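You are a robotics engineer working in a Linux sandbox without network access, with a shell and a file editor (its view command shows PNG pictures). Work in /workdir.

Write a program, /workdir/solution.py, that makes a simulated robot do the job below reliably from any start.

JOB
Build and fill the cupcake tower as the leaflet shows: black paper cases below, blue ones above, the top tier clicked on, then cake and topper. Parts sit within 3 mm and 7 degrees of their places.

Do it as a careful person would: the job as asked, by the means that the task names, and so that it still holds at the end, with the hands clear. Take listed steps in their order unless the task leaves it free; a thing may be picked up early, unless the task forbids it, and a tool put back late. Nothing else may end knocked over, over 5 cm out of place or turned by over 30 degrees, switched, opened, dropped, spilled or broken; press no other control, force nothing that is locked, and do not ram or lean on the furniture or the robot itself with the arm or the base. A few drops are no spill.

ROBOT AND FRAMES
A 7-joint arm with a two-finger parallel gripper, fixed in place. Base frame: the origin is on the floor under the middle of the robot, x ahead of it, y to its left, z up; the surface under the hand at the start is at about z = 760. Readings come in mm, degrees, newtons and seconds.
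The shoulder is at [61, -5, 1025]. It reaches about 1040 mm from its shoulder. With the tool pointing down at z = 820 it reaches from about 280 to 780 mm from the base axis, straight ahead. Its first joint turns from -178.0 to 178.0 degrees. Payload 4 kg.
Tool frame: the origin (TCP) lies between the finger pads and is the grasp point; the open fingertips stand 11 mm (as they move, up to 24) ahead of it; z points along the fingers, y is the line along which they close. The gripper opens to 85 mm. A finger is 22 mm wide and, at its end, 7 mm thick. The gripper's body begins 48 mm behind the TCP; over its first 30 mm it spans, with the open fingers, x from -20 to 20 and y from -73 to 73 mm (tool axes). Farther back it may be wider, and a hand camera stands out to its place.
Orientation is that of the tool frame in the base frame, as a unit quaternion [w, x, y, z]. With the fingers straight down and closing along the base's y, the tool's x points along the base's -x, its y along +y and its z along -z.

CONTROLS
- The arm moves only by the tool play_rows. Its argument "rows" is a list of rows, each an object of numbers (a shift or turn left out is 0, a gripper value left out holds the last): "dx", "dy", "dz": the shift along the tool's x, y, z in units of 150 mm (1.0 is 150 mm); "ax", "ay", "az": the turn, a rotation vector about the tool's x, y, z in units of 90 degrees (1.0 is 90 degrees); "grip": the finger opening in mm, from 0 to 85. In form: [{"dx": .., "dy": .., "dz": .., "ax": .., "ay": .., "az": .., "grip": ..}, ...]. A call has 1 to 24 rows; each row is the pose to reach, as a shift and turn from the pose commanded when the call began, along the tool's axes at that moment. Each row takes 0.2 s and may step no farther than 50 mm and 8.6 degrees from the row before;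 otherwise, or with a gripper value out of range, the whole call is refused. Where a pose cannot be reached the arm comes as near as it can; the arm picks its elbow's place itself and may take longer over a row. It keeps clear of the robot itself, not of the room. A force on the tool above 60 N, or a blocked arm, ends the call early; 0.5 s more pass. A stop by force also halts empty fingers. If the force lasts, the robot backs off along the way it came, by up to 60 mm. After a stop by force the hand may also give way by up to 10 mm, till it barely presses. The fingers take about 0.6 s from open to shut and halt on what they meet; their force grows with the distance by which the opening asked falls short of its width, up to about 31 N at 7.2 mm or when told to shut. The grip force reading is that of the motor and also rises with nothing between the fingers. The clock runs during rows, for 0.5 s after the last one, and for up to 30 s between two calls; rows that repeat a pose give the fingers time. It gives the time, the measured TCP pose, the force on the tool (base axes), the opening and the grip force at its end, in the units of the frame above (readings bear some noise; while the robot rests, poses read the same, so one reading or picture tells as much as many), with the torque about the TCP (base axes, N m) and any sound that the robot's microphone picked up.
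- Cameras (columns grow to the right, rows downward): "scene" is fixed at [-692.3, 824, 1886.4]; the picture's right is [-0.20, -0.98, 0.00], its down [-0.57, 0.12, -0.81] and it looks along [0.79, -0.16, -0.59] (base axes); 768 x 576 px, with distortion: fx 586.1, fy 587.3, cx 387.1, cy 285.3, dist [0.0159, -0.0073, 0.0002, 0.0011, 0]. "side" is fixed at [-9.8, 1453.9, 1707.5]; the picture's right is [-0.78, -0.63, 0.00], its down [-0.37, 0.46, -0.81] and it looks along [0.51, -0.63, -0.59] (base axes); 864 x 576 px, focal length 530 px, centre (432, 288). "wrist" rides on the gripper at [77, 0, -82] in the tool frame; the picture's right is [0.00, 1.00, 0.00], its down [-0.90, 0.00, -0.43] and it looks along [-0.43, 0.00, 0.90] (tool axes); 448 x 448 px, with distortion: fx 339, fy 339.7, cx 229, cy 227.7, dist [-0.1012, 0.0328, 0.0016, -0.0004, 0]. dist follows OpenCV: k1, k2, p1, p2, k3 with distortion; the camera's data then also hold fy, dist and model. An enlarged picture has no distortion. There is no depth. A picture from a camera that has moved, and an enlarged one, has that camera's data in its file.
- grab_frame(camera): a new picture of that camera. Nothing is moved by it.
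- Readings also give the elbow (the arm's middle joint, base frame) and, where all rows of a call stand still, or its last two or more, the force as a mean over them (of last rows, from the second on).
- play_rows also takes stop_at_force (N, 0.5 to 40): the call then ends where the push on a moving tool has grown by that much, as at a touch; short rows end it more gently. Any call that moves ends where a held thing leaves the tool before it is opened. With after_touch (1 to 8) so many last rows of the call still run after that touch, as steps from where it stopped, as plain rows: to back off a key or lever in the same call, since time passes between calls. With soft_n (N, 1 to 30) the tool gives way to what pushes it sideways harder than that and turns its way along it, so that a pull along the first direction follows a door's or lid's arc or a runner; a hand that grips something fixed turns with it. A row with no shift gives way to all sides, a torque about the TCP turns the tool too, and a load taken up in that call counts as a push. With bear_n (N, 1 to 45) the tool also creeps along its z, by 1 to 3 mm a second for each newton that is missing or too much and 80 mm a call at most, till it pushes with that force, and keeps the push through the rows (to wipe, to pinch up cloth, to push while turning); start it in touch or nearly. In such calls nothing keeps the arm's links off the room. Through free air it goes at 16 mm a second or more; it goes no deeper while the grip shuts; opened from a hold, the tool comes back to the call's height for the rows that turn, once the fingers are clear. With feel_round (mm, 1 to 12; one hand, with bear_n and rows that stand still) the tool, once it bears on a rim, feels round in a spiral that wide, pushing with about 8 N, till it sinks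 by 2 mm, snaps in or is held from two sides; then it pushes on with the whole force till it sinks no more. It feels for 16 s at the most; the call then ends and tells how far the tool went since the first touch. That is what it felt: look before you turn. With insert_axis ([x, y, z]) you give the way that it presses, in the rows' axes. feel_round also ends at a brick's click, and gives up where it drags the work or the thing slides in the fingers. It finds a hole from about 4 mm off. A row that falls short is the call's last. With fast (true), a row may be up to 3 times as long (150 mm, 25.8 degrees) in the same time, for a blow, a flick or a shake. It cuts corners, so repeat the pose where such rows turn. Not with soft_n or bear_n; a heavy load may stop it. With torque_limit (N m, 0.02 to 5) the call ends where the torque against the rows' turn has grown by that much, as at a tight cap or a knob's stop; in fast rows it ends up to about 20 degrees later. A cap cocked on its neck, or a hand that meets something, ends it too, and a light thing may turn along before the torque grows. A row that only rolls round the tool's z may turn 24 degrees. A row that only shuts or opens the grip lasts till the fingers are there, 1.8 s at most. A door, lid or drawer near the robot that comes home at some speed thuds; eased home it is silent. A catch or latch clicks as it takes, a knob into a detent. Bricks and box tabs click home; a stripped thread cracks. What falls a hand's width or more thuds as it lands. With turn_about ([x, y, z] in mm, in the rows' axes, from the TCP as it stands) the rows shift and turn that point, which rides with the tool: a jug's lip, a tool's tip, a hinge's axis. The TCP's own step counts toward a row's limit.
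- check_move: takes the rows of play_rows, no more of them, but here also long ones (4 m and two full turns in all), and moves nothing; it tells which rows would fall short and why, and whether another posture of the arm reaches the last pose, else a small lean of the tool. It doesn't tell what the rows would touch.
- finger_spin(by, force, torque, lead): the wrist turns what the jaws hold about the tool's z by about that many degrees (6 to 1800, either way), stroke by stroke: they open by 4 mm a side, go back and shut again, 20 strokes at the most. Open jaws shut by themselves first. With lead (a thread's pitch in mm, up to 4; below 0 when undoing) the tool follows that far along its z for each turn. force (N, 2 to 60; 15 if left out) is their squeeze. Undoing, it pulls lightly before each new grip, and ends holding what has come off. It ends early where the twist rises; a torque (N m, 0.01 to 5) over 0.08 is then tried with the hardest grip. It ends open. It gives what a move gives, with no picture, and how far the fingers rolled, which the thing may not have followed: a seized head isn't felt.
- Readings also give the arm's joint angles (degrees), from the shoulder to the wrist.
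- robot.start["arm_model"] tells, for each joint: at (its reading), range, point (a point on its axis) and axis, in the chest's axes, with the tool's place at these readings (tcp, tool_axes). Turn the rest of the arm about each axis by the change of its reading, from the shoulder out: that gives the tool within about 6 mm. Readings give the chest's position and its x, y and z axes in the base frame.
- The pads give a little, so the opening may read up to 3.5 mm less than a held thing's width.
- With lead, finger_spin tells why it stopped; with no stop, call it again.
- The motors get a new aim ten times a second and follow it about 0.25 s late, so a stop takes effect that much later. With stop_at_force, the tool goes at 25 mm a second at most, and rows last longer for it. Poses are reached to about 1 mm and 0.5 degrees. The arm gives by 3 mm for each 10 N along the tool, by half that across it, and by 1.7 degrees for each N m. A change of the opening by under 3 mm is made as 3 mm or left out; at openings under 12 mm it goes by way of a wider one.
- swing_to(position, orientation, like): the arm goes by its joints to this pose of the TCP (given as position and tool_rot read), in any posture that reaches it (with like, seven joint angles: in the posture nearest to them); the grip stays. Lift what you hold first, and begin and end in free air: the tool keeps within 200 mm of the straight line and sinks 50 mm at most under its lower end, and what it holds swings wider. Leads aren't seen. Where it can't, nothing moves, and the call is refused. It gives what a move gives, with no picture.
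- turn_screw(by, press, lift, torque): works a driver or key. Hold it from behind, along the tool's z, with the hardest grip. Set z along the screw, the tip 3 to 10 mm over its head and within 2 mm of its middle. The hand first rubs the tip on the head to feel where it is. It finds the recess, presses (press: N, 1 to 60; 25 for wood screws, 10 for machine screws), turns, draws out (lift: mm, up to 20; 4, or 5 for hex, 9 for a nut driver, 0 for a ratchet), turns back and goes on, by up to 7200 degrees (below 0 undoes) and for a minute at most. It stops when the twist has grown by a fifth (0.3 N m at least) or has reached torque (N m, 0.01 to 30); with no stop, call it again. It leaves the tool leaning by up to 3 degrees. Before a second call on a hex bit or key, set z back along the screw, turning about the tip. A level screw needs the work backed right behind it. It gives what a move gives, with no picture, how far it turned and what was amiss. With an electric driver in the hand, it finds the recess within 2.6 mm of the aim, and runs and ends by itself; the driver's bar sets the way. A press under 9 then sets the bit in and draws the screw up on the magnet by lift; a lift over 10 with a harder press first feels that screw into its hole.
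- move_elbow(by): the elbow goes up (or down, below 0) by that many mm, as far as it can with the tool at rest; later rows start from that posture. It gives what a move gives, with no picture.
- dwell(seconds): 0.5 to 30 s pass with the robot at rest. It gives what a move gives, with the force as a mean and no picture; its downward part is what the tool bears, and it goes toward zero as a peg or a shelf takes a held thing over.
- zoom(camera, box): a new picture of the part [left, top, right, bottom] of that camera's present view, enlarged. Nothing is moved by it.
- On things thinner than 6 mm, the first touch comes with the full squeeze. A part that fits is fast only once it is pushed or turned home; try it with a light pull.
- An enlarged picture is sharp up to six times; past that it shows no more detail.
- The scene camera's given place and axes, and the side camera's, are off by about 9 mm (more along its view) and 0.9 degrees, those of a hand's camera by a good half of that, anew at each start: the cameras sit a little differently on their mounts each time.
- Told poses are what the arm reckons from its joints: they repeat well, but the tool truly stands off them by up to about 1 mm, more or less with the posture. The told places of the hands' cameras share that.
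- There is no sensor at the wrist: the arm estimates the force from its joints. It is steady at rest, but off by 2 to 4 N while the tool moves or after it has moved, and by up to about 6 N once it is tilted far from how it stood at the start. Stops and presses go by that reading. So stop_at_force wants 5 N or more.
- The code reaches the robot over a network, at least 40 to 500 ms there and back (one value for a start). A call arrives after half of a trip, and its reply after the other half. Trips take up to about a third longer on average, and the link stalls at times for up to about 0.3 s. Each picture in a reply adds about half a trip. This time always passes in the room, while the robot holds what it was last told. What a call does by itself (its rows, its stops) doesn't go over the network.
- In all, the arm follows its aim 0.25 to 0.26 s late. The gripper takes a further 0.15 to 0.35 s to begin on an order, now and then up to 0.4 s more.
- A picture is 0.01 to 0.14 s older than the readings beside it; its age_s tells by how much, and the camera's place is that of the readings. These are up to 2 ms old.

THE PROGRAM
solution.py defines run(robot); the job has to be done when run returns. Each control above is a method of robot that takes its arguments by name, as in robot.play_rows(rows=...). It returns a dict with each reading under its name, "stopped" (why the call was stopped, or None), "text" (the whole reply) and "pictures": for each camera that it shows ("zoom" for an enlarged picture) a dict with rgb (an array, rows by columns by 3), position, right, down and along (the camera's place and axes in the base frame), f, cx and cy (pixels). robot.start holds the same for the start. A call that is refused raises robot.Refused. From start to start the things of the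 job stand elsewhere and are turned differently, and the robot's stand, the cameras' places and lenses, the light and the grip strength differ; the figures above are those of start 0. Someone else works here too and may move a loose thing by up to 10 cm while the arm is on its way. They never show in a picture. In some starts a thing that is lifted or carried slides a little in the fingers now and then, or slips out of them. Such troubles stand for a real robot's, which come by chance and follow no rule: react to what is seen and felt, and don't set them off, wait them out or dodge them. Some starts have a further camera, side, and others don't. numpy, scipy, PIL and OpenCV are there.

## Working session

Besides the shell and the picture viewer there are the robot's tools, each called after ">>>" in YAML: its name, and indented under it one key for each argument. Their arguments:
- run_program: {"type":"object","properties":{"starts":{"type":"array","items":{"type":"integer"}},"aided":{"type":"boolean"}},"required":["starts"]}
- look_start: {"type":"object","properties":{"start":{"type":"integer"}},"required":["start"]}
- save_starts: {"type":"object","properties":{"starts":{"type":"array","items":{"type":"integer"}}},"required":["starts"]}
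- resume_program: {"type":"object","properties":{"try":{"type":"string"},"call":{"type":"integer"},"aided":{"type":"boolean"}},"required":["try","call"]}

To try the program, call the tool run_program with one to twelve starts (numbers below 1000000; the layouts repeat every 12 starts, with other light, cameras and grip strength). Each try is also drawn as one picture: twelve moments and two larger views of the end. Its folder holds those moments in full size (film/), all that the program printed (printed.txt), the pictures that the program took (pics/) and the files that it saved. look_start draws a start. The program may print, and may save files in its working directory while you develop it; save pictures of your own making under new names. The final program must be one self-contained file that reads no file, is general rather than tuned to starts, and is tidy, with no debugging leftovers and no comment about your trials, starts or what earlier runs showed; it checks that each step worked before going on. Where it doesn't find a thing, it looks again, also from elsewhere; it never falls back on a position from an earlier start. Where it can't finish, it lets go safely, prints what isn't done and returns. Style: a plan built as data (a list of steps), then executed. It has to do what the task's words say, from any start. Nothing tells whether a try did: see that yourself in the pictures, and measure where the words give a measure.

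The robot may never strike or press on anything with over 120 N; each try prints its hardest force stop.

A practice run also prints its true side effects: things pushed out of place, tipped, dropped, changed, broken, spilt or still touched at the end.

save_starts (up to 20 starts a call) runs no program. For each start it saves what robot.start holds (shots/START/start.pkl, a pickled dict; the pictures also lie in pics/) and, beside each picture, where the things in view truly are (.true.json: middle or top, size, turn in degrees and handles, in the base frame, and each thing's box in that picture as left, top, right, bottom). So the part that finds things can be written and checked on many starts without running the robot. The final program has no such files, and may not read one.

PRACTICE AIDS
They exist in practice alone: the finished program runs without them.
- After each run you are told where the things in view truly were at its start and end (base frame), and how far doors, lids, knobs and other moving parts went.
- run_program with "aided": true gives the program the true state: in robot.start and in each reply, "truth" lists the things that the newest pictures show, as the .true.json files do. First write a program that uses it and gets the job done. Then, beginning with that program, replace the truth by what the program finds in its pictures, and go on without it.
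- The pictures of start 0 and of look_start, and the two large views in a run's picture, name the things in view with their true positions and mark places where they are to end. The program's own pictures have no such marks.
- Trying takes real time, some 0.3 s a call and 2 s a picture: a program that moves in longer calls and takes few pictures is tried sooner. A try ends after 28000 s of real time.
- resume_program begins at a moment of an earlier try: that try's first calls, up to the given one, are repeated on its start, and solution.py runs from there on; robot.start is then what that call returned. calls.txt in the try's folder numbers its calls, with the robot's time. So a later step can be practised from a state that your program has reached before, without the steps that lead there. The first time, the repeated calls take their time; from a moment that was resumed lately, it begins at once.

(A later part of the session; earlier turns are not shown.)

```bash
cd /workdir && sed -n 520,560p src/i_build.py && cat src/g_arm.py && cat src/h_eyes.py
```

```text
                thing = self.recover(step) if trouble else None
                self.judge(step, thing or self.put(step, attempt == 0), *(CLOSE_FIT if attempt < 2 else FAIR_FIT))
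                trouble = None
                if step.thing:
                    return None
            except (Trouble, self.robot.Refused) as error:
                P('TROUBLE', error)
                trouble = str(error)
        return trouble or f"the {step.kind.name} doesn't sit right"


def run(robot):
    plan = make_plan()
    builder = Builder(robot, plan)
    for number, step in enumerate(plan):
        failure = builder.carry_out(step)
        if failure:
            builder.hand.let_go()
            print(f"Stopped, as {failure}. Not done: " + ", ".join(later.kind.name for later in plan[number:]))
            return
    print("The tower is built, and each part was seen to sit right.")
# ---------------------------------------------------------------- the hand, and room for it

DOWN = pose(turn=Y * 180)
LENS = np.array([[0, -.903, -.43, 77], [1, 0, 0, 0], [0, -.43, .903, -82], [0, 0, 0, 1]])
WIDE = 85.0


def tip_reach(opening):
    """How far the fingertips stand ahead of the TCP."""
    return np.sqrt(57.15 ** 2 - (opening / 2 - 5.6) ** 2) - 33.0


def finger_corners(opening):
    """Corner points of the two fingers in the tool frame."""
    tip = tip_reach(opening)
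    return [np.array([(x * half, side * (opening / 2 + y), tip + z) for x in (-1, 1)
                      for half, y, z in ((12, -1, 1), (12, 8.5, 1), (13, 17, -38), (13, -1, -42))]) for side in (-1, 1)]


def hand_balls(opening):
    """Balls (x, y, z, radius) that fill the fingers, the gripper, its camera and the wrist."""
    tip, half = tip_reach(opening), opening / 2
    finger = [(x, half + 4, tip - back, 4.3) for x in (-7.5, 0, 7.5) for back in (3.5, 11)]
    finger += [(x, half + 6, tip - back, 6.5) for x in (-5.5, 5.5) for back in (20, 31)]
    finger += [(0, half + 12, tip - 48, 16), (0, half + 13, tip - 68, 19), (0, half + 8, -80, 20), (0, 18, -72, 22),
               (62, 28, -140, 26)]
    body = [(0, 0, -108, 42), (86, 0, -98, 23), (60, 0, -118, 18), (-44, 0, -108, 29)]
    body += [(0, 0, -z, 48) for z in (150, 195, 240, 280, 315)]
    return np.array(body + [(x, side * y, z, r) for x, y, z, r in finger for side in (-1, 1)])


BOARD = 9.0                                         # thickness of the boards
LEAFLET_WIDTH, LEAFLET_HEIGHT, LEAFLET_LEAN = 420.0, 297.0, 28.0
BACKDROP = [(300, -40, 100), (0, 120, 260), (0, 300, 700)]      # decorations: from this far aside and back, this high
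CRUISE = 90.0                                       # no loose part stands this high
MARGIN = 14.0                                       # the room that the hand leaves on its way
GRID = 5.0
STRIP = np.stack(np.meshgrid(np.arange(-680, 680, GRID), np.arange(-380, 0, GRID), 0, indexing="ij"), -1)[:, :, 0]


@dataclass
class Room:
    """What is known to stand about. The table's frame lies at the leaflet's foot: x to the right, y away."""
    level: float = 760.0
    table: np.ndarray = None
    cloth: np.ndarray = None        # over the strip before the leaflet: how far bare cloth reaches all round; below 0 off it
    things: list = field(default_factory=list)

    def clearance(self, poses, balls, ignore=()):
        """The least distance between the balls and anything else, for each pose of the tool."""
        poses = np.asarray(poses)
        p = np.einsum("nij,bj->nbi", poses[:, :3, :3], balls[:, :3]) + poses[:, None, :3, 3]
        gap = p[..., 2] - self.level
        if self.table is not None:
            x, y, z = np.moveaxis(apply(inv(self.table), p), -1, 0)
            lean = np.radians(LEAFLET_LEAN)
            gap = np.minimum(gap, outside(z * np.sin(lean) - y * np.cos(lean), np.abs(x) - LEAFLET_WIDTH / 2,
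                                          z - LEAFLET_HEIGHT * np.cos(lean)))
            for aside, back, height in BACKDROP:
                gap = np.minimum(gap, outside(aside - np.abs(x), back - y, z - height))
            if self.cloth is not None:
                cells = (np.stack([x, y]) - STRIP[0, 0, :2, None, None]) / GRID
                gap = np.minimum(gap, outside(map_coordinates(self.cloth, cells, order=1), z - BOARD))
        for thing in self.things:
            if thing not in ignore:
                gap = np.minimum(gap, thing.distance(p))
        return (gap - balls[:, 3]).min(axis=1)


def lean_and_yaw(T):
    """Splits a tool orientation into a yaw of the upright tool, and a lean about a level axis."""
    upright = aligned(T, -Z)
    return turn_of(T @ inv(upright)), bearing(-upright[:3, 0])


def tool(at, yaw, lean=(0, 0, 0)):
    """The tool pointing down with its camera looking toward the yaw, then leant."""
    return placed(pose(turn=lean) @ spin(yaw) @ DOWN, at)


def between(A, B, whole_turns=0, step=20.0):
    """Poses from A (left out) to B; turning and shifting go together."""
    (lean_a, yaw_a), (lean_b, yaw_b) = lean_and_yaw(A), lean_and_yaw(B)
    turn, shift = wrap(yaw_b - yaw_a) + 360 * whole_turns, B[:3, 3] - A[:3, 3]
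    count = int(np.ceil(max(norm(shift) / step, (1.2 * abs(turn) + norm(lean_b - lean_a)) / 7.5, 1e-6)))
    return [tool(A[:3, 3] + shift * s, yaw_a + turn * s, lean_a + (lean_b - lean_a) * s)
            for s in np.arange(1, count + 1) / count]


class Trouble(Exception):
    """A step has gone wrong; the scene has to be looked at again."""


class Slip(Trouble):
    """The held part has lost touch with the fingers, if only for a moment."""


class Arm:
    """Moves the tool, and knows what it can reach."""

    def __init__(self, robot, room):
        self.robot, self.room, self.load = robot, room, None
        model = robot.start["arm_model"]
        joints = np.array(model["point"])
        self.shoulder = np.array(robot.start["chest position"]) + [*joints[0, :2], joints[1, 2]]
        self.upper, self.fore = norm(joints[3] - joints[1]), norm(joints[5] - joints[3])
        self.hand = norm(np.array(model["tcp"]) - joints[5])
        self.read(robot.start)

    def read(self, reply, command=None):
        """Takes in a reply. Each move lands a little beside the commanded pose, so that one is tracked as well."""
        w, x, y, z = reply["tool_rot"]
        self.reply, self.opening = reply, min(reply["opening"], WIDE)
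        self.pose = self.command = pose(reply["position"], Rotation.from_quat([x, y, z, w]).as_rotvec(degrees=True))
        if command is not None:
            miss = inv(command) @ self.pose
            if norm(miss[:3, 3]) < 1.7 and norm(turn_of(miss)) < .8:
                self.command = command @ pose(.3 * miss[:3, 3], .3 * turn_of(miss))

    def posture(self, poses):
        """With the elbow up: the wrist's distance from the shoulder, and the last three joints' angles."""
        poses = np.asarray(poses)
        wrist = poses[:, :3, 3] - self.hand * poses[:, :3, 2] - self.shoulder
        span = norm(wrist)
        corner = np.arccos(np.clip((self.fore ** 2 + span ** 2 - self.upper ** 2) / (2 * self.fore * span), -1, 1))
        forearm = Rotation.from_euler("ZY", np.c_[np.arctan2(wrist[:, 1], wrist[:, 0]), np.arccos(wrist[:, 2] / span) + corner])
        R = forearm.inv().as_matrix() @ poses[:, :3, :3]
        return (span, -np.degrees(np.arctan2(R[:, 1, 2], R[:, 0, 2])), np.degrees(np.arccos(np.clip(R[:, 2, 2], -1, 1))),
                -np.degrees(np.arctan2(-R[:, 2, 1], R[:, 2, 0])))

    def ease(self, poses, angles=None):
        """How far each pose is from the arm's limits (mm or degrees); below 0 it is out of reach."""
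        span, twist, bend, roll = angles or self.posture(poses)
        return np.min([self.upper + self.fore - 3 - span, (span - 275) / 3, 150 - np.abs(twist), bend - 18, 114 - bend,
                       162 - np.abs(roll)], axis=0)

    def can_follow(self, poses):
        span, twist, bend, roll = self.posture([self.pose, *poses])
        roll = np.unwrap(roll, period=360)
        roll -= 360 * np.round((roll[0] - self.reply["joint angles"][6]) / 360)
        ease = self.ease(None, (span, np.unwrap(twist, period=360), bend, roll))
        return ease.min() >= min(ease[0] - 3, -1.5)

    def carried(self):
        """The held part, if any, where it is now."""
        return [Thing(self.load.kind, self.pose @ self.load.pose)] if self.load else []

    def balls(self, opening=None):
        balls = hand_balls(self.opening if opening is None else opening)
        return balls if self.load is None else np.vstack([balls, np.pad(self.load.hull(), ((0, 0), (0, 1)))])

    def within_reach(self, T, most_bend=110.0):
        """T, drawn in toward the shoulder as far as the arm's length and the wrist's bend demand."""
        inward = unit((self.shoulder - apply(T, -Z * self.hand)) * [1, 1, 0])
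        poses = [placed(T, T[:3, 3] + inward * distance) for distance in range(0, 500, 5)]
        span, _, bend, _ = self.posture(poses)
        return poses[np.argmax((span < self.upper + self.fore - 10) & (bend < most_bend))]

    def route(self, goal, room_at_ends=MARGIN):
        """The lowest clear way to the goal that passes over all loose things, as legs of poses; None if there is none."""
        start, balls = self.command, self.balls()
        near_start, near_goal = np.minimum(self.room.clearance([start, goal], balls) - 1, room_at_ends)
        safe = [T[2, 3] + max(self.room.level + CRUISE - np.min(apply(T, balls[:, :3])[:, 2] - balls[:, 3]), 0)
                for T in (start, goal)]
        direct = norm(start[:2, 3] - goal[:2, 3]) < 30 or safe == [start[2, 3], goal[2, 3]]
        ways = [([start, goal], [max(min(near_start, near_goal), 1)])] * int(direct)
        for height in max(safe) + np.arange(0, 330, 25):
            over = [self.within_reach(raised(T, height - T[2, 3])) for T in (start, goal)]
            for upright in ([], [self.within_reach(aligned(T, -Z)) for T in over]):
                ways.append(([start, over[0], *upright, over[1], goal], [near_start, *[MARGIN] * (1 + len(upright)), near_goal]))
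        for (stops, margins), turns in itertools.product(ways, (0, 1, -1)):
            legs = [[A, *between(A, B, turns * (i == len(margins) // 2), 20 if self.load else 32)]
                    for i, (A, B) in enumerate(zip(stops, stops[1:]))]
            if self.can_follow(sum(legs, [])) and all(self.room.clearance(leg, balls).min() >= margin
                                                      for leg, margin in zip(legs, margins)):
                return [leg[1:] for leg in legs if len(leg) > 2 or np.abs(leg[0] - leg[1]).max() > .01]
        return self.route(goal, 3) if room_at_ends > 3 else None

    def play(self, poses, grip=None, **options):
        """Plays the poses; gives why that was stopped, or None."""
        for part in (poses[i:i + 22] for i in range(0, len(poses), 22)):
            steps = inv(self.command) @ np.array(part)
            rows = [dict(zip(("dx", "dy", "dz", "ax", "ay", "az"), np.r_[step[:3, 3] / 150, turn_of(step) / 90].tolist()),
                         **({} if grip is None else {"grip": float(grip)})) for step in steps]
            reply = self.robot.play_rows(rows=rows, **options)
            free = not reply["stopped"] and "bear_n" not in options
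            self.read(reply, part[-1] if free else None)
            if reply["stopped"] or free and norm(self.pose[:3, 3] - part[-1][:3, 3]) > 12:
                return reply["stopped"] or "it fell short"
        return None

    def slide(self, goal, step=12.0, **options):
        """A straight move."""
        return self.play(between(self.command, goal, step=step), **options)

    def feel(self, goal, force):
        """A straight move that ends at a touch. The force reading wavers, so it takes two stops in one place."""
        for _ in range(4):
            start = self.pose
            if not self.slide(goal, stop_at_force=force) or norm(self.pose[:3, 3] - goal[:3, 3]) < 2.5:
                return True
            if norm(self.pose[:3, 3] - start[:3, 3]) < 1.5:
                break
        return False

    def unmirror(self):
        """Swings the arm into its plain posture if its shoulder or wrist stands the other way round."""
        joints, toward = self.reply["joint angles"], bearing(self.pose[:3, 3] - self.shoulder)
        if (abs(wrap(joints[0] - toward)) > 95 or joints[5] < 0) and self.room.clearance([self.pose], self.balls())[0] > 80:
            roll = np.copysign(90, joints[6])
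            goal = self.within_reach(tool(self.pose[:3, 3], toward - roll))
            x, y, z, w = Rotation.from_matrix(goal[:3, :3]).as_quat().tolist()
            self.read(self.robot.swing_to(position=goal[:3, 3].tolist(), orientation=[w, x, y, z],
                                          like=[float(toward), 20, 0, 80, 0, 80, float(roll)]))

    def travel(self, goal):
        self.unmirror()
        legs = self.route(goal)
        if legs is None:
            raise Trouble("there is no clear way for the arm")
        for leg in legs:
            if abs(self.reply["joint angles"][2]) > 35 and len(leg) > 5:
                self.read(self.robot.move_elbow(by=200))
            stopped = self.play(leg)
            if stopped:
                raise (Slip if "left the tool" in stopped else Trouble)("the arm was stopped on its way: " + stopped)

    def grip(self, opening):
        if self.load or abs(opening - self.opening) > 2:
            self.play([self.command] * 4, min(opening, WIDE))


# ---------------------------------------------------------------- looking

class Eyes:
    """Takes pictures, and keeps the room's things where the pictures show them."""

    def __init__(self, robot, arm, room):
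        self.robot, self.arm, self.room = robot, arm, room
        self.mount, self.white = np.eye(4), None
        self.wrist = robot.start["pictures"]["wrist"]
        self.outlooks = itertools.cycle([(50, 33), (105, 20), (25, 36), (75, 38), (125, 25)])

    def picture(self, camera, box):
        return self.robot.zoom(camera=camera, box=[int(edge) for edge in box])["pictures"]["zoom"]

    def view(self, thing=None, margin=12.0):
        """What the hand's camera sees, enlarged round the thing."""
        size = np.array(self.wrist["rgb"].shape[1::-1])
        box, blur = (0, 0, *size), 4.0
        if thing is not None:
            p = apply(inv(self.arm.pose @ LENS @ self.mount), thing.middle)
            half = int(np.clip(self.wrist["f"] * (thing.kind.size + margin) / p[2], 40, size.min() / 2))
            centre = np.clip([self.wrist["cx"], self.wrist["cy"]] + self.wrist["f"] * p[:2] / p[2], half, size - half)
            box, blur = (*(centre - half), *(centre + half)), 2.3 * size[0] / (thing.kind.size + margin)
        fingers = [apply(self.arm.pose, corners) for corners in finger_corners(self.arm.opening)]
        return View(self.picture("wrist", box), self.mount, fingers, self.white, blur)

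    def aim(self, target, turn, slant, distance):
        """Brings the camera to look at the target, so far off the vertical, and turned from looking away from the robot."""
        yaw = bearing(target - self.arm.shoulder) + turn
        upright = tool((0, 0, 0), yaw, heading(yaw - 90) * (slant - angle_between(LENS[:3, 2], Z)))
        camera = upright @ LENS
        for farther in (0, 60, -60, 120, -120):
            goal = self.arm.within_reach(placed(upright, target - (distance + farther) * camera[:3, 2] - camera[:3, 3]), 180)
            if self.room.clearance([goal], self.arm.balls(WIDE))[0] > 20 and self.arm.route(goal) is not None:
                self.arm.travel(goal)
                self.arm.grip(WIDE)
                return True
        return False

    def views_from(self, stations, thing=None):
        return [self.view(thing) for station in stations if self.aim(*station)]

    def places_to_try(self):
        """Where the fixed cameras show something like the bottom tier; then all round."""
        level = Z * self.room.level
        places = around(level + self.arm.shoulder * [1, 1, 0], 900, 10)
        places = places[(norm(places - level) > 250) & (places[:, 0] > -200)]
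        for camera, picture in self.robot.start["pictures"].items():
            if camera != "wrist":
                views = [View(self.picture(camera, (0, 0, *picture["rgb"].shape[1::-1])))]
                yield from (T[:3, 3] for T in guesses(views, BOTTOM, places, 2))
        yield from (level + 600 * heading(angle) for angle in (45, 15, -15, -45, 75, -75))

    def find_table(self):
        """Finds the bottom tier and the leaflet; the tier also tells how the camera sits on the hand."""
        for place in self.places_to_try():
            for _ in range(2):
                first = self.views_from([(place + Z * 28, -70, 25, 420)])
                for T in guesses(first, BOTTOM, around(place, 220, 8), 1):
                    self.white, place = first[0].white, T[:3, 3]
                    if refine(first, BOTTOM, T, [], (15, 15, 15, 1, 1, 8), (14, 8, 4, 2))[1] > .4:
                        tier = self.calibrate(T)
                        if tier is not None:
                            return tier
        raise Trouble("the bottom tier is not to be seen")

    def calibrate(self, T):
        target = T[:3, 3] + Z * 28
        views = self.views_from([(target, *station) for station in (
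            (-90, 40, 340), (-90, 25, 210), (-140, 5, 330), (180, 0, 330), (160, 25, 210), (140, 15, 330), (90, 35, 340), (60, 25, 210))])
        T, met, mount = fit(views, BOTTOM, T, T, [15, 15, 10, 0, 0, 8], (18, 10, 5, 2.5, 1.2), mount=self.mount)
        table, clear = leaflet_foot(views, T[:3, 3])
        if len(views) < 4 or met < .6 or clear < .4:
            return None
        self.mount, self.room.level, self.room.table = mount, T[2, 3], table
        T = T @ spin(60 * peg_scores(views, T @ pose(Z * 36), (0, 60, 120)).argmax())
        return Thing(BOTTOM, T @ spin(180 * (T[:3, 1] @ table[:3, 1] < 0)), seated=True)

    def grounds(self, views, seated):
        """Where loose parts may be, on the table and on the tiers, with the views in which the tower doesn't mislead."""
        places = np.vstack([apply(self.room.table, STRIP.reshape(-1, 3) + Z * z) for z in (0, BOARD)])
        grounds = [([view.without(seated) for view in views], places)]
        for tier in (thing for thing in seated if thing.kind in (BOTTOM, MIDDLE)):
            radius, _, top = tier.kind.solids[0]
            higher = [thing for thing in seated if thing.pose[2, 3] > tier.pose[2, 3]]
            grounds.append(([view.without(higher, tier) for view in views], around(apply(tier.pose, Z * (top - 2)), radius, GRID)))
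        return grounds

    def survey(self, kinds):
        """Looks over the table for loose parts of these kinds, from more sides while some are missing or doubtful."""
        room, views = self.room, []
        loose, seated = ([thing for thing in room.things if thing.seated == state] for state in (False, True))
        targets = [apply(room.table, [x, -170, 20]) for x in (-440, -160, 160, 440)]
        for turn, slant in itertools.islice(self.outlooks, 2):
            views += self.views_from([(target, turn, slant, 400) for target in targets] +
                                     [(target, -turn, slant, 400) for target in targets[::-1]])
            loose, doubtful = find(self.grounds(views, seated), Counter(kinds), seated, loose)
            P('survey', len(kinds), len(loose), len(doubtful))
            if len(loose) == len(kinds):
                break
        room.things = seated + loose + doubtful
        self.map_cloth([view.without(room.things) for view in views])

    def map_cloth(self, views):
        points = apply(self.room.table, STRIP + Z * BOARD / 2)
        unseen = ~np.any([view.shows(view.project(points)) for view in views], axis=0)
        nearest = tuple(distance_transform_edt(unseen, return_distances=False, return_indices=True))
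        bare = np.pad(share(views, points, CLOTH)[nearest] > .5, 1)
        self.room.cloth = GRID * np.where(bare, distance_transform_edt(bare) - .5, .5 - distance_transform_edt(~bare))[1:-1, 1:-1]

    def measure(self, thing, views, slack, reaches=(6, 3, 1.5, 1)):
        """Fits a thing anew; tells whether it was there (None if it is hidden). Of a seated one only the edges count."""
        others = [other for other in self.room.things + self.arm.carried() if other is not thing]
        T, met = refine(views, thing.kind, thing.pose, others, slack, reaches)
        seen = met > .45 if thing.seated else met > .55 and rate(views, thing.kind, T, np.zeros((1, 3)), False, 41)[0] > .45
        DEBUG('measure', thing.kind.name, T, thing.pose, met, rate(views, thing.kind, T, np.zeros((1, 3)), False, 41)[0])
        if seen:
            thing.pose = T
        return None if np.isnan(met) else bool(seen)

    def inspect(self, thing, views=()):
        """Measures a thing from two sides, taking the views that are lacking; tells whether it was there."""
        others = [other for other in self.room.things if other is not thing]

        def worth(turn):
            toward = heading(bearing(thing.middle - self.arm.shoulder) + turn)
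            sight = thing.middle + np.arange(30, 200, 10)[:, None] * unit(Z - toward)
            across = [abs(np.cross(toward, heading(bearing(thing.middle - view.eye)))[2]) for view in views]
            return min([20] + [other.distance(sight).min() for other in others]) + 12 * sum(across)

        views, turns = list(views), [-45, 45, -70, 70, -95, 95, -125, 125]
        while turns and len(views) < 2:
            turn = max(turns, key=worth)
            turns.remove(turn)
            views += self.views_from([(thing.middle, turn, 45 if abs(turn) < 100 else 30, 240 + thing.kind.size)], thing)
        near, far = ((3, 3, 3, 4, 4, 4), (5, 2.5, 1.2, 1)), ((6, 6, 8, 8, 8, 10), (13, 8, 4, 2, 1))
        if thing.kind.twins_of(thing.pose):
            ways = [refine(views, thing.kind, T, others, *near)[0] for T in [thing.pose, *thing.kind.twins_of(thing.pose)]]
            P('twins', [round(float(sharpness(views, thing.kind, T)), 4) for T in ways])
            thing.pose = max(ways, key=lambda T: sharpness(views, thing.kind, T))
        return self.measure(thing, views, *near) or self.measure(thing, views, *far)

    def slide_of(self, views, held):
        """How far the held part has slid down, going by its colours; and how well they then fit."""
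        slides = np.arange(-4, 16, .5)
        scores = rate(views, held.kind, held.pose, -slides[:, None] * Z, False, 121)
        P('slide', slides[scores.argmax()], scores.max().round(2))
        return slides[scores.argmax()], scores.max()

    def measure_slide(self):
        """Follows the held part if it has slid down in the fingers; tells whether it is there."""
        held = self.arm.carried()[0]
        slide, score = self.slide_of([self.view(held, 18)], held)
        if score > .5 and abs(slide) > 1:
            self.arm.load.pose = inv(self.arm.pose) @ raised(held.pose, -slide)
        return score > .5

    def measure_load(self, hold):
        """Sees how the held part, which may be squashed, slid or swung, sits in the fingers; gives the view if it is there."""
        arm = self.arm
        held = arm.carried()[0]
        views = [self.view(held, 18)]
        pads = placed(arm.pose, apply(held.pose, Z * hold.height))
        squash = min((arm.opening + 1) / hold.width, 1) if held.kind.soft else 1
        squashing = arm.pose @ np.diag([1, squash, 1, 1]) @ inv(arm.pose)
        others = [other for other in self.room.things if norm(other.middle - held.middle) < 220]
        rolling = np.array([0, 0, 0, 8, 0, 8]) * (len(hold.rolls) > 1)
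        near = (rolling + [.8, .4, 2.5, .7, 2.5, 1.5], (4, 2, 1, 1))
        far = (rolling + [4, .5, 8, 5 if held.kind.soft else 1, 10, 4], (13, 8, 4, 2, 1))

        def attempt(start, slack, reaches):
            T, met, _ = fit(views, held.kind, squashing @ start, pads, slack, reaches, others)
            DEBUG('load', held.kind.name, inv(arm.pose) @ mended(inv(squashing) @ T), arm.load.pose, met, 0)
            return met, mended(inv(squashing) @ T)

        def mishaps():
            """Where else it may be, and how good a fit makes it needless to try there."""
            yield raised(held.pose, -self.slide_of(views, held)[0]), near, .8
            yield held.pose, far, .8
            for swing in (20, -20, 40, -40, 60, -60):
                yield nudged(held.pose, pads, [0, 0, 0, 0, swing, 0]), far, .6

        met, T = attempt(held.pose, *near)
        for start, scope, enough in mishaps() if met < .8 else ():
            if met < enough:
                moved = attempt(start, *scope)
                met, T = moved if moved[0] > max(met + .12, .55) else (met, T)
        if met < .45:
            return None
        if held.kind.soft and tilt_of(T) > 45:      # how it is rolled counts only once it is upright
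            T = aligned(placed(held.pose, T[:3, 3]), T[:3, 2])
        arm.load.pose = inv(arm.pose) @ T
        return views
```

```bash
cd /workdir && cat src/a_geom.py src/b_shape.py src/c_kinds.py && cat build.py dev.py exp7.py exp13.py exp14.py
```

```text
import copy
import itertools
from collections import Counter
from dataclasses import dataclass, field, replace
from functools import cached_property

import cv2
import numpy as np
from scipy.ndimage import distance_transform_edt, gaussian_filter1d, map_coordinates
from scipy.spatial.transform import Rotation

# ---------------------------------------------------------------- poses (4 x 4; mm, degrees)

X, Y, Z = np.eye(3)


def pose(at=(0, 0, 0), turn=(0, 0, 0)):
    """A pose from a place and a rotation vector."""
    T = np.eye(4)
    T[:3, :3] = Rotation.from_rotvec(np.asarray(turn, float), degrees=True).as_matrix()
    T[:3, 3] = at
    return T


def spin(angle):
    return pose(turn=Z * angle)


def placed(T, at):
    """The orientation of T at another place."""
    T = T.copy()
    T[:3, 3] = at
    return T


def raised(T, height):
    return placed(T, T[:3, 3] + Z * height)


def inv(T):
    return np.linalg.inv(T)


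def apply(T, points):
    return np.asarray(points, float) @ T[:3, :3].T + T[:3, 3]


def turn_of(T):
    return Rotation.from_matrix(T[:3, :3]).as_rotvec(degrees=True)


def mended(T):
    """The true pose that is nearest to a slightly skewed one."""
    return pose(T[:3, 3], turn_of(T))


def norm(v):
    return np.linalg.norm(v, axis=-1)


def unit(v):
    return v / np.maximum(norm(v), 1e-9)[..., None]


def angle_between(a, b):
    return np.degrees(2 * np.arctan2(norm(unit(a) - unit(b)), norm(unit(a) + unit(b))))


def tilt_of(T):
    return angle_between(T[:3, 2], Z)


def bearing(v):
    return np.degrees(np.arctan2(v[1], v[0]))


def heading(angle):
    angle = np.radians(angle)
    return np.stack([np.cos(angle), np.sin(angle), np.zeros_like(angle)], -1)


def wrap(angle, period=360.0):
    return (angle + period / 2) % period - period / 2


def aligned(T, axis):
    """T turned the shortest way, in place, so that its z lies along the axis."""
    turn = unit(np.cross(T[:3, 2], axis) + 1e-9 * T[:3, 0]) * angle_between(T[:3, 2], axis)
    return placed(pose(turn=turn) @ T, T[:3, 3])


def around(centre, radius, step):
    """Places on a level grid within the radius."""
    steps = np.arange(-(radius // step), radius // step + 1) * step
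    offsets = np.stack(np.meshgrid(steps, steps, 0), -1).reshape(-1, 3)
    return centre + offsets[norm(offsets) <= radius]


def outside(*gaps):
    """Distance to a body from the distances to its square-set faces."""
    gaps = np.stack(gaps)
    return np.sqrt(np.sum(np.maximum(gaps, 0) ** 2, 0)) + np.minimum(gaps.max(0), 0)


# ---------------------------------------------------------------- shapes

WHITE, RED, SKY, NAVY, BLACK, TAN, FLORAL, SHADE, BACKGROUND, CLOTH, UNKNOWN, TRIM = range(12)
PAINT = np.array([(225, 220, 215), (205, 35, 35), (130, 180, 210), (25, 30, 75), (35, 30, 35), (270, 225, 155),
                  (95, 125, 180), (150, 145, 140), (110, 120, 125), (15, 100, 240), (0, 0, 0), (0, 0, 0)], float)
PAINT = np.c_[PAINT, 130 * (np.arange(len(PAINT)) == FLORAL)]       # red, green, blue and how patterned it is


class Lathe:
    """A turned surface: corners (radius, height, colour of the stretch that follows), about the z of a frame.

    holes: (x, y, radius) of what is cut out. stripes: the width in degrees of four red stripes.
    """

    def __init__(self, corners, frame=np.eye(4), holes=(), stripes=0.0):
        corners = np.array(corners, float)
        self.corners, self.colours = corners[:, :2], corners[:-1, 2].astype(int)
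        self.frame, self.into = frame, inv(frame)
        self.holes, self.stripes = holes, stripes

    def cast(self, eye, rays):
        """Distance to the first hit of each ray, and the colour there."""
        o, d = apply(self.into, eye), (rays @ self.into[:3, :3].T)[:, None, :]
        start, step = self.corners[:-1], np.diff(self.corners, axis=0)
        nr, nz = unit(step)[:, 1], -unit(step)[:, 0]
        level = nr * start[:, 0] + nz * start[:, 1]
        rest = level - nz * o[2]
        a = nr ** 2 * (d[..., 0] ** 2 + d[..., 1] ** 2) - (nz * d[..., 2]) ** 2
        b = nr ** 2 * (o[0] * d[..., 0] + o[1] * d[..., 1]) + rest * nz * d[..., 2]
        c = nr ** 2 * (o[0] ** 2 + o[1] ** 2) - rest ** 2
        root = np.sqrt(np.maximum(b * b - a * c, 0))
        t = np.stack([-b - root, -b + root]) / np.where(np.abs(a) < 1e-12, 1e-12, a)
        x, y, z = (o[k] + t * d[..., k] for k in range(3))
        r = np.hypot(x, y)
        share = ((r - start[:, 0]) * step[:, 0] + (z - start[:, 1]) * step[:, 1]) / norm(step) ** 2
        hit = (t > 0) & (share >= 0) & (share <= 1) & (np.abs(nr * r + nz * z - level) < 1e-2)
        for hx, hy, radius in self.holes:
            hit &= np.hypot(x - hx, y - hy) > radius
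        t = np.where(hit, t, np.inf).min(axis=0)
        depth, colour = t.min(axis=1), self.colours[t.argmin(axis=1)]
        if self.stripes:
            p = o + np.where(np.isfinite(depth), depth, 0)[:, None] * d[:, 0]
            colour = np.where(np.abs(wrap(bearing(p.T), 90)) < self.stripes / 2, RED, colour)
        return depth, colour

    def edges(self, eye, spacing):
        """Where edges may show from the eye: rows of (place along the profile, azimuth, runs round the axis)."""
        o, rows = apply(self.into, eye), []
        for i, (r, z) in enumerate(self.corners):
            count = int(min(2 * np.pi * r / spacing, 120))
            rows += [(i, 2 * np.pi * k / count, 1) for k in range(count)]
        for i, (start, step) in enumerate(zip(self.corners, np.diff(self.corners, axis=0))):
            if abs(step[1]) > 1e-6:
                reach = (start[0] + step[0] / step[1] * (o[2] - start[1])) / max(np.hypot(o[0], o[1]), 1e-6)
                count = int(round(norm(step) / spacing)) * (abs(reach) < 1)
                rows += [(i + (k + .5) / count, np.arctan2(o[1], o[0]) + side * np.arccos(reach), 0)
                         for k in range(count) for side in (-1, 1)]
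            if self.stripes:
                rows += [(i + .5, np.radians(90 * k + side * self.stripes / 2), 0) for k in range(4) for side in (-1, 1)]
        return np.array(rows).reshape(-1, 3)

    def points(self, along, azimuth):
        r, z = (np.interp(along, np.arange(len(self.corners)), column) for column in self.corners.T)
        return apply(self.frame, np.stack([r * np.cos(azimuth), r * np.sin(azimuth), z], -1))


def cast(lathes, T, eye, rays):
    """First hits of rays on a shape that stands at T."""
    depth, colour = np.full(len(rays), np.inf), np.full(len(rays), BACKGROUND)
    eye, rays = apply(inv(T), eye), rays @ inv(T)[:3, :3].T
    for lathe in lathes:
        d, c = lathe.cast(eye, rays)
        depth, colour = np.minimum(d, depth), np.where(d < depth, c, colour)
    return depth, colour


# ---------------------------------------------------------------- the parts (origin under the middle, z up)

WELL_RADIUS, WELL_DEPTH, PEG_SIDE, PEG_HEIGHT = 19.4, 5.0, 14.0, 12.0


@dataclass
class Hold:
    """Where the fingers take a part."""
    height: float
    width: float
    dip: float              # how far the fingertips reach past that height
    squeeze: float = 0.0    # the opening that is asked for
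    sides: tuple = None     # the turns about its axis from which it can be taken; None: any
    rolls: tuple = (0,)     # a ring between the fingers can roll, and can be taken rolled by so much
    shifts: tuple = (0,)    # how far from the middle of the fingers it may be taken
    gape: float = None      # the opening with which the fingers come to it


@dataclass(eq=False)
class Kind:
    name: str
    lathes: list            # how it looks
    solids: list            # the room it takes: cylinders (radius, from height, to height)
    holds: tuple = ()       # the best one first
    rests: tuple = ()       # how else than upright it may rest: (tilt, height of the origin, turn about its axis)
    yaws: tuple = (0,)      # the turns about its axis at which its outline differs
    beads: list = None      # red spots on top, which show how it is turned
    soft: bool = False
    twins: tuple = ()       # other poses in which it looks much the same

    @property
    def shows_turn(self):
        return len(self.yaws) > 1 or self.beads is not None

    @property
    def height(self):
        return max(top for _, _, top in self.solids)

    @property
    def size(self):
        return np.hypot(max(radius for radius, _, _ in self.solids), self.height / 2)

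    def twins_of(self, T):
        """The other poses that a lying part could be mistaken to have."""
        return [T @ twin for twin in self.twins if tilt_of(T) > 45 and tilt_of(T @ twin) < 110]


@dataclass(eq=False)
class Thing:
    kind: Kind
    pose: np.ndarray
    seated: bool = False

    @property
    def middle(self):
        return apply(self.pose, Z * self.kind.height / 2)

    def distance(self, points):
        """How far the points are outside it."""
        p = apply(inv(self.pose), points)
        r = np.hypot(p[..., 0], p[..., 1])
        return np.min([outside(r - radius, np.abs(p[..., 2] - (low + high) / 2) - (high - low) / 2)
                       for radius, low, high in self.kind.solids], axis=0)

    def hull(self, margin=0.0):
        """Points all over it."""
        return apply(self.pose, [r * heading(a) + Z * z for radius, low, high in self.kind.solids
                                 for r in np.arange(radius + margin, 0, -22) for z in (low, (low + high) / 2, high + margin)
                                 for a in np.linspace(0, 360, max(6, int(r / 2.5)), endpoint=False)])


def wells(count, radius, first):
    return [radius * heading(first + 360 / count * k) for k in range(count)]


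def square_peg(height):
    return [(10, height, UNKNOWN), (10, height + PEG_HEIGHT, UNKNOWN), (0, height + PEG_HEIGHT, UNKNOWN)]


def plate(radius, low, high):
    return [(0, low, SHADE), (radius, low, RED), (radius, high, RED), (radius - .45, high, WHITE)]


def tier(radius, top, hub, places):
    body = plate(radius, top - 10, top) + [(16.5, top, UNKNOWN), (16.5, hub, UNKNOWN)] + square_peg(hub)
    well = [(0, top - WELL_DEPTH, SKY), (WELL_RADIUS, top - WELL_DEPTH, SHADE), (WELL_RADIUS, top, SHADE)]
    return [Lathe(body, holes=[(x, y, WELL_RADIUS) for x, y, _ in places])] + [Lathe(well, pose(p)) for p in places]


def pillar(name, band, peg):
    body = [(0, 0, SHADE), (16, 0, WHITE), (16, 16, WHITE), (13.5, 20.5, WHITE), (13.5, 26.1, band),
            (13.5, 42.1, WHITE), (13.5, 51.8, WHITE), (16, 56, WHITE), (16, 62.2, WHITE)]
    return Kind(name, [Lathe(body + peg)], [(16, 0, 62), (10, 62, peg[-1][1])], [Hold(59, 32, 19)], [(90, 16, 0)],
                twins=[pose(Z * 68.2, X * 180)])


def cupcake(name, case, icing):
    paper = [(0, .5, case), (17.95, .5, case), (22.35, 28.4, icing), (0, 28.4, icing)]
    swirl = [(20, -3, icing), (22.5, 2.3, icing), (21.2, 5.2, icing), (16.7, 10.5, UNKNOWN), (17, 17, UNKNOWN),
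             (12, 20, TRIM), (0, 20, TRIM)]
    rope = np.array([(-3.3, 3.65, 50.05), (1, 11.65, 50), (6.5, -2.1, 47.5), (13.3, -8.7, 43.5)])
    return Kind(name, [Lathe(paper), Lathe(swirl, pose((-.75, 0, 30), (5, -.8, 0)))], [(23, 0, 40), (19, 40, 55)],
                [Hold(30, 45, 16, 40.7)], [(81, 17.5, 0), (125, 39, 0)], beads=rope, soft=True)


def life_ring():
    tube = [(13 + 5 * x, 4.05 * y, WHITE) for x, y, _ in heading(np.arange(10, 371, 20))]
    stick = [(0, 0, WHITE), (2, 0, WHITE), (2, 5, UNKNOWN), (2, 18, WHITE), (2, 33, WHITE)]       # partly in a stand
    return [Lathe(tube, pose(Z * 50, X * 90) @ spin(45), stripes=40), Lathe(stick)]


BOTTOM_WELLS, MIDDLE_WELLS = wells(6, 76.1, 0), wells(4, 52.1, 45)
BOTTOM = Kind("bottom tier", tier(104.65, 28, 36, BOTTOM_WELLS), [(105, 0, 28), (16, 28, 36), (10, 36, 48)], yaws=range(0, 60, 12))
MIDDLE = Kind("middle tier", tier(78.6, 10, 24, MIDDLE_WELLS), [(79, 0, 10), (16, 10, 24), (10, 24, 36)],
              [Hold(19, 32, 6)], yaws=range(0, 90, 15))
TOP = Kind("top tier", [Lathe(plate(42.5, 12, 20) + [(6.4, 20, WHITE), (6.4, 38, WHITE), (4.4, 40, WHITE), (0, 40, WHITE)])],
           [(16, 0, 12), (43, 12, 20), (6.4, 20, 40)], [Hold(33, 13, 10)], [(25, 0, 0)])
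RED_PILLAR = pillar("red banded pillar", RED, square_peg(62.2))
BLUE_PILLAR = pillar("blue banded pillar", NAVY, [(6.6, 62.2, WHITE), (6.6, 69, WHITE), (4.6, 71.2, WHITE), (0, 71.2, WHITE)])
CHOCOLATE = cupcake("cupcake in a black case", BLACK, TAN)
VANILLA = cupcake("cupcake in a blue case", FLORAL, WHITE)
CAKE = Kind("cake", [Lathe([(0, 0, SHADE), (27.55, 0, UNKNOWN), (29.5, 1.5, UNKNOWN), (28.9, 2.6, SHADE), (27.55, 3.9, WHITE),
                            (27.55, 39, WHITE), (26, 42.5, WHITE), (23, 44, WHITE), (2.55, 44, BLACK), (0, 44, BLACK)])],
            [(28.5, 0, 44)], [Hold(26, 55, 16, 49.5)], [(14, 3, 0), (90, 27.5, 0)], soft=True)
TOPPER = Kind("topper", life_ring(), [(2, 0, 32), (18, 32, 68)],
              [Hold(50, 8.3, 14, 3, (0, 180)), Hold(50, 36, 8, 31, (90, 270), (0, 15, -15)),
               Hold(50, 36, 2, 31, (90, 270), (0, 15, -15, 30, -30, 45, -45), (0, 9, -9))],
              [(88, 3, 90), (76, 4, 0)], range(0, 180, 22),
              twins=[pose(Z * 50, Y * turn) @ pose(-Z * 50) for turn in (90, 180, 270)])


import glob,re,sys
s=''.join(open(f).read() for f in sorted(glob.glob('/workdir/src/*.py')))
if not sys.argv[1:]: s=''.join(l for l in s.splitlines(True) if not re.match(r'\s*(P\(|DEBUG\(|TAG\[0\])',l))
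for f in sys.argv[1:]: s+='\n\n'+open(f).read()
open('/workdir/solution.py','w').write(s.rstrip()+'\n')
# ---- development helpers (not part of the final program)
import pickle, time as _time
_LOG=[]
def P(*a):
    with open('log.txt','a') as f: f.write(' '.join(str(x) for x in a)+'\n')
class Spy:
    """logs every call and keeps the pictures"""
    def __init__(s,robot): s._r=robot; s.start=robot.start; s.Refused=robot.Refused; s.state=robot.start; s.truth=robot.start.get('truth'); s.n=0
    def __getattr__(s,name):
        def call(**kw):
            r=getattr(s._r,name)(**kw); s.n+=1
            if r.get('truth'): s.truth=r['truth']
            if 'position' in r:
                s.state=r
                extra=[l for l in r['text'].split('\n') if l.split(':')[0] not in ('clock','position','tool_rot','ft_force','ft_torque','opening','grip_force','joint angles','elbow','chest position','chest axes') and not l.startswith('joints allow')]
                o={k:v for k,v in kw.items() if k!='rows'}
                g=kw['rows'][-1].get('grip') if 'rows' in kw else None
                P('  #%d'%s.n,name[:4],len(kw.get('rows',[])),'g=%.1f'%g if g is not None else '',o or '',r['clock'],r['position'],'j',[int(round(x)) for x in r['joint angles']],'F',r['ft_force'],'o',r['opening'],r['grip_force'],r['stopped'] or '',extra or '')
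            elif r['pictures']:
                pic=list(r['pictures'].values())[0]
                _LOG.append(dict(n=s.n,tag=TAG[0],pic=pic,state={k:v for k,v in s.state.items() if k not in('pictures','truth','arm_model')},truth=r.get('truth')))
                P('  #%d'%s.n,'pic',len(_LOG)-1,TAG[0],kw.get('box'))
            else: P('  #%d'%s.n,name,r['text'][:200])
            return r
        return call
    def save(s): pickle.dump(_LOG,open('log.pkl','wb'))
TAG=['']
def sh(T): return f'{T[:3,3].round(1)} y{bearing(T[:3,0]):.1f} t{tilt_of(T):.1f}'
def DEBUG(what,name,T,T0,met,rt):
    D=inv(T0)@T; P(what,name[-12:],sh(T),'d',(T[:3,3]-T0[:3,3]).round(1),turn_of(T@inv(T0)).round(1),'met %.2f rate %.2f'%(met,rt))
def dump(b): pickle.dump(dict(mount=b.eyes.mount,white=b.eyes.white,table=b.room.table,cloth=b.room.cloth,things=[(t.kind.name,t.pose) for t in b.room.things]),open('state.pkl','wb'))
KINDS={k.name:k for k in (BOTTOM,MIDDLE,TOP,CAKE,RED_PILLAR,BLUE_PILLAR,TOPPER,CHOCOLATE,VANILLA)}
_SNAPS={}
def snap(b,i):
    """the builder's state before step i, for resume_program"""
    r=b.robot; th=b.room.things
    _SNAPS[i]=dict(n=r.n,mount=b.eyes.mount,white=b.eyes.white,table=b.room.table,level=b.room.level,cloth=None if b.room.cloth is None else b.room.cloth.astype(np.float16),
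        things=[(t.kind.name,t.pose,t.seated) for t in th],done=[th.index(s.thing) if s.thing else None for s in b.plan],
        start={k:v for k,v in r.start.items() if k in('arm_model','chest position')},wrist={k:(v if k!='rgb' else v.shape) for k,v in b.eyes.wrist.items()})
    pickle.dump(_SNAPS,open('snaps.pkl','wb'))
def restore(robot,S):
    robot.start=dict(robot.start,**S['start']); robot.start['pictures']={'wrist':dict(S['wrist'],rgb=np.zeros(S['wrist']['rgb'],np.uint8))}; robot.n=S['n']
    b=Builder(robot,make_plan()); b.eyes.mount,b.eyes.white=S['mount'],S['white']; b.room.table,b.room.level,b.room.cloth=S['table'],S['level'],S['cloth'].astype(float)
    b.room.things=[Thing(KINDS[n],T,s) for n,T,s in S['things']]
    for s,k in zip(b.plan,S['done']): s.thing=None if k is None else b.room.things[k]
    return b
SKIP=(); RESUME=None; LAST=99
def run(robot):
    robot=Spy(robot)
    if RESUME:
        import base64,zlib
        first,S=pickle.loads(zlib.decompress(base64.b64decode(RESUME))); b=restore(robot,S); dump(b)
    else: first,b=0,Builder(robot,make_plan())
    try:
        for i,step in enumerate(b.plan):
            if i<first or i in SKIP or i>LAST: continue
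            snap(b,i); P('=== step',i,step.kind.name,'call',robot.n); f=b.carry_out(step)
            if i==0: dump(b)
            if f: b.hand.let_go(); P('FAILED',f); print('FAILED',i,f); break
        else: print('DONE')
    finally: robot.save()
SKIP=(2,3,4,5,6,7,10,11,12,13)
def run(robot):
    robot=Spy(robot); b=Builder(robot,make_plan())
    try:
        for i,step in list(enumerate(b.plan))+[(16,b.plan[16])]*4:
            if i in SKIP: continue
            if step.thing: step.thing.seated=False; step.thing=None
            snap(b,i); P('=== step',i,step.kind.name,'call',robot.n); f=b.carry_out(step)
            if i==0: dump(b)
            if i==16: print([t['tilt'] for t in robot.truth if 'topper' in t['name']],end=' ')
            if f: b.hand.let_go(); P('FAILED',f); print('FAILED',i,f); break
        else: print('DONE')
    finally: robot.save()
# lets parts fall on purpose, to exercise the recovery
RATE={'cup':.2,'other':.4}; SKIP=()
def run(robot):
    robot=Spy(robot); b=Builder(robot,make_plan()); rng=np.random.default_rng(int(abs(robot.start['position'][0]*10+robot.start['pictures']['wrist']['rgb'].sum()))); left=[None]; orig=b.arm.play; out=[]
    def play(poses,grip=None,**opt):
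        if left[0] is not None and b.arm.load is not None and grip is None and not opt:
            cum=np.cumsum(norm(np.diff(np.array([b.arm.command]+list(poses))[:,:3,3],axis=0)))
            if cum[-1]>left[0]:
                k=int(np.argmax(cum>left[0])); left[0]=None; hold=b.hand.hold; orig(poses[:k+1])
                P('DROP',b.arm.load.kind.name,apply(inv(b.room.table),(b.arm.pose@b.arm.load.pose)[:3,3]).round()); out.append(str(i))
                orig([b.arm.command]*3,hold.width+14); orig([b.arm.command]*4,hold.squeeze)
                if not b.arm.load.kind.soft: return "the held thing left the tool"
                return orig(poses[k+1:]) if len(poses)>k+1 else None
            left[0]-=cum[-1]
        return orig(poses,grip,**opt)
    b.arm.play=play
    try:
        for i,step in enumerate(b.plan):
            if i in SKIP: continue
            cup=step.kind in (CHOCOLATE,VANILLA)
            left[0]=rng.uniform(40,380) if i and rng.random()<RATE['cup' if cup else 'other'] else None
            snap(b,i); P('=== step',i,step.kind.name,'call',robot.n); f=b.carry_out(step)
            if i==0: dump(b)
            if f:
                b.hand.let_go(); P('FAILED',f); out.append('FAILED %d'%i)
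                if not cup: break
        print('drops',*out)
    finally: robot.save()
```

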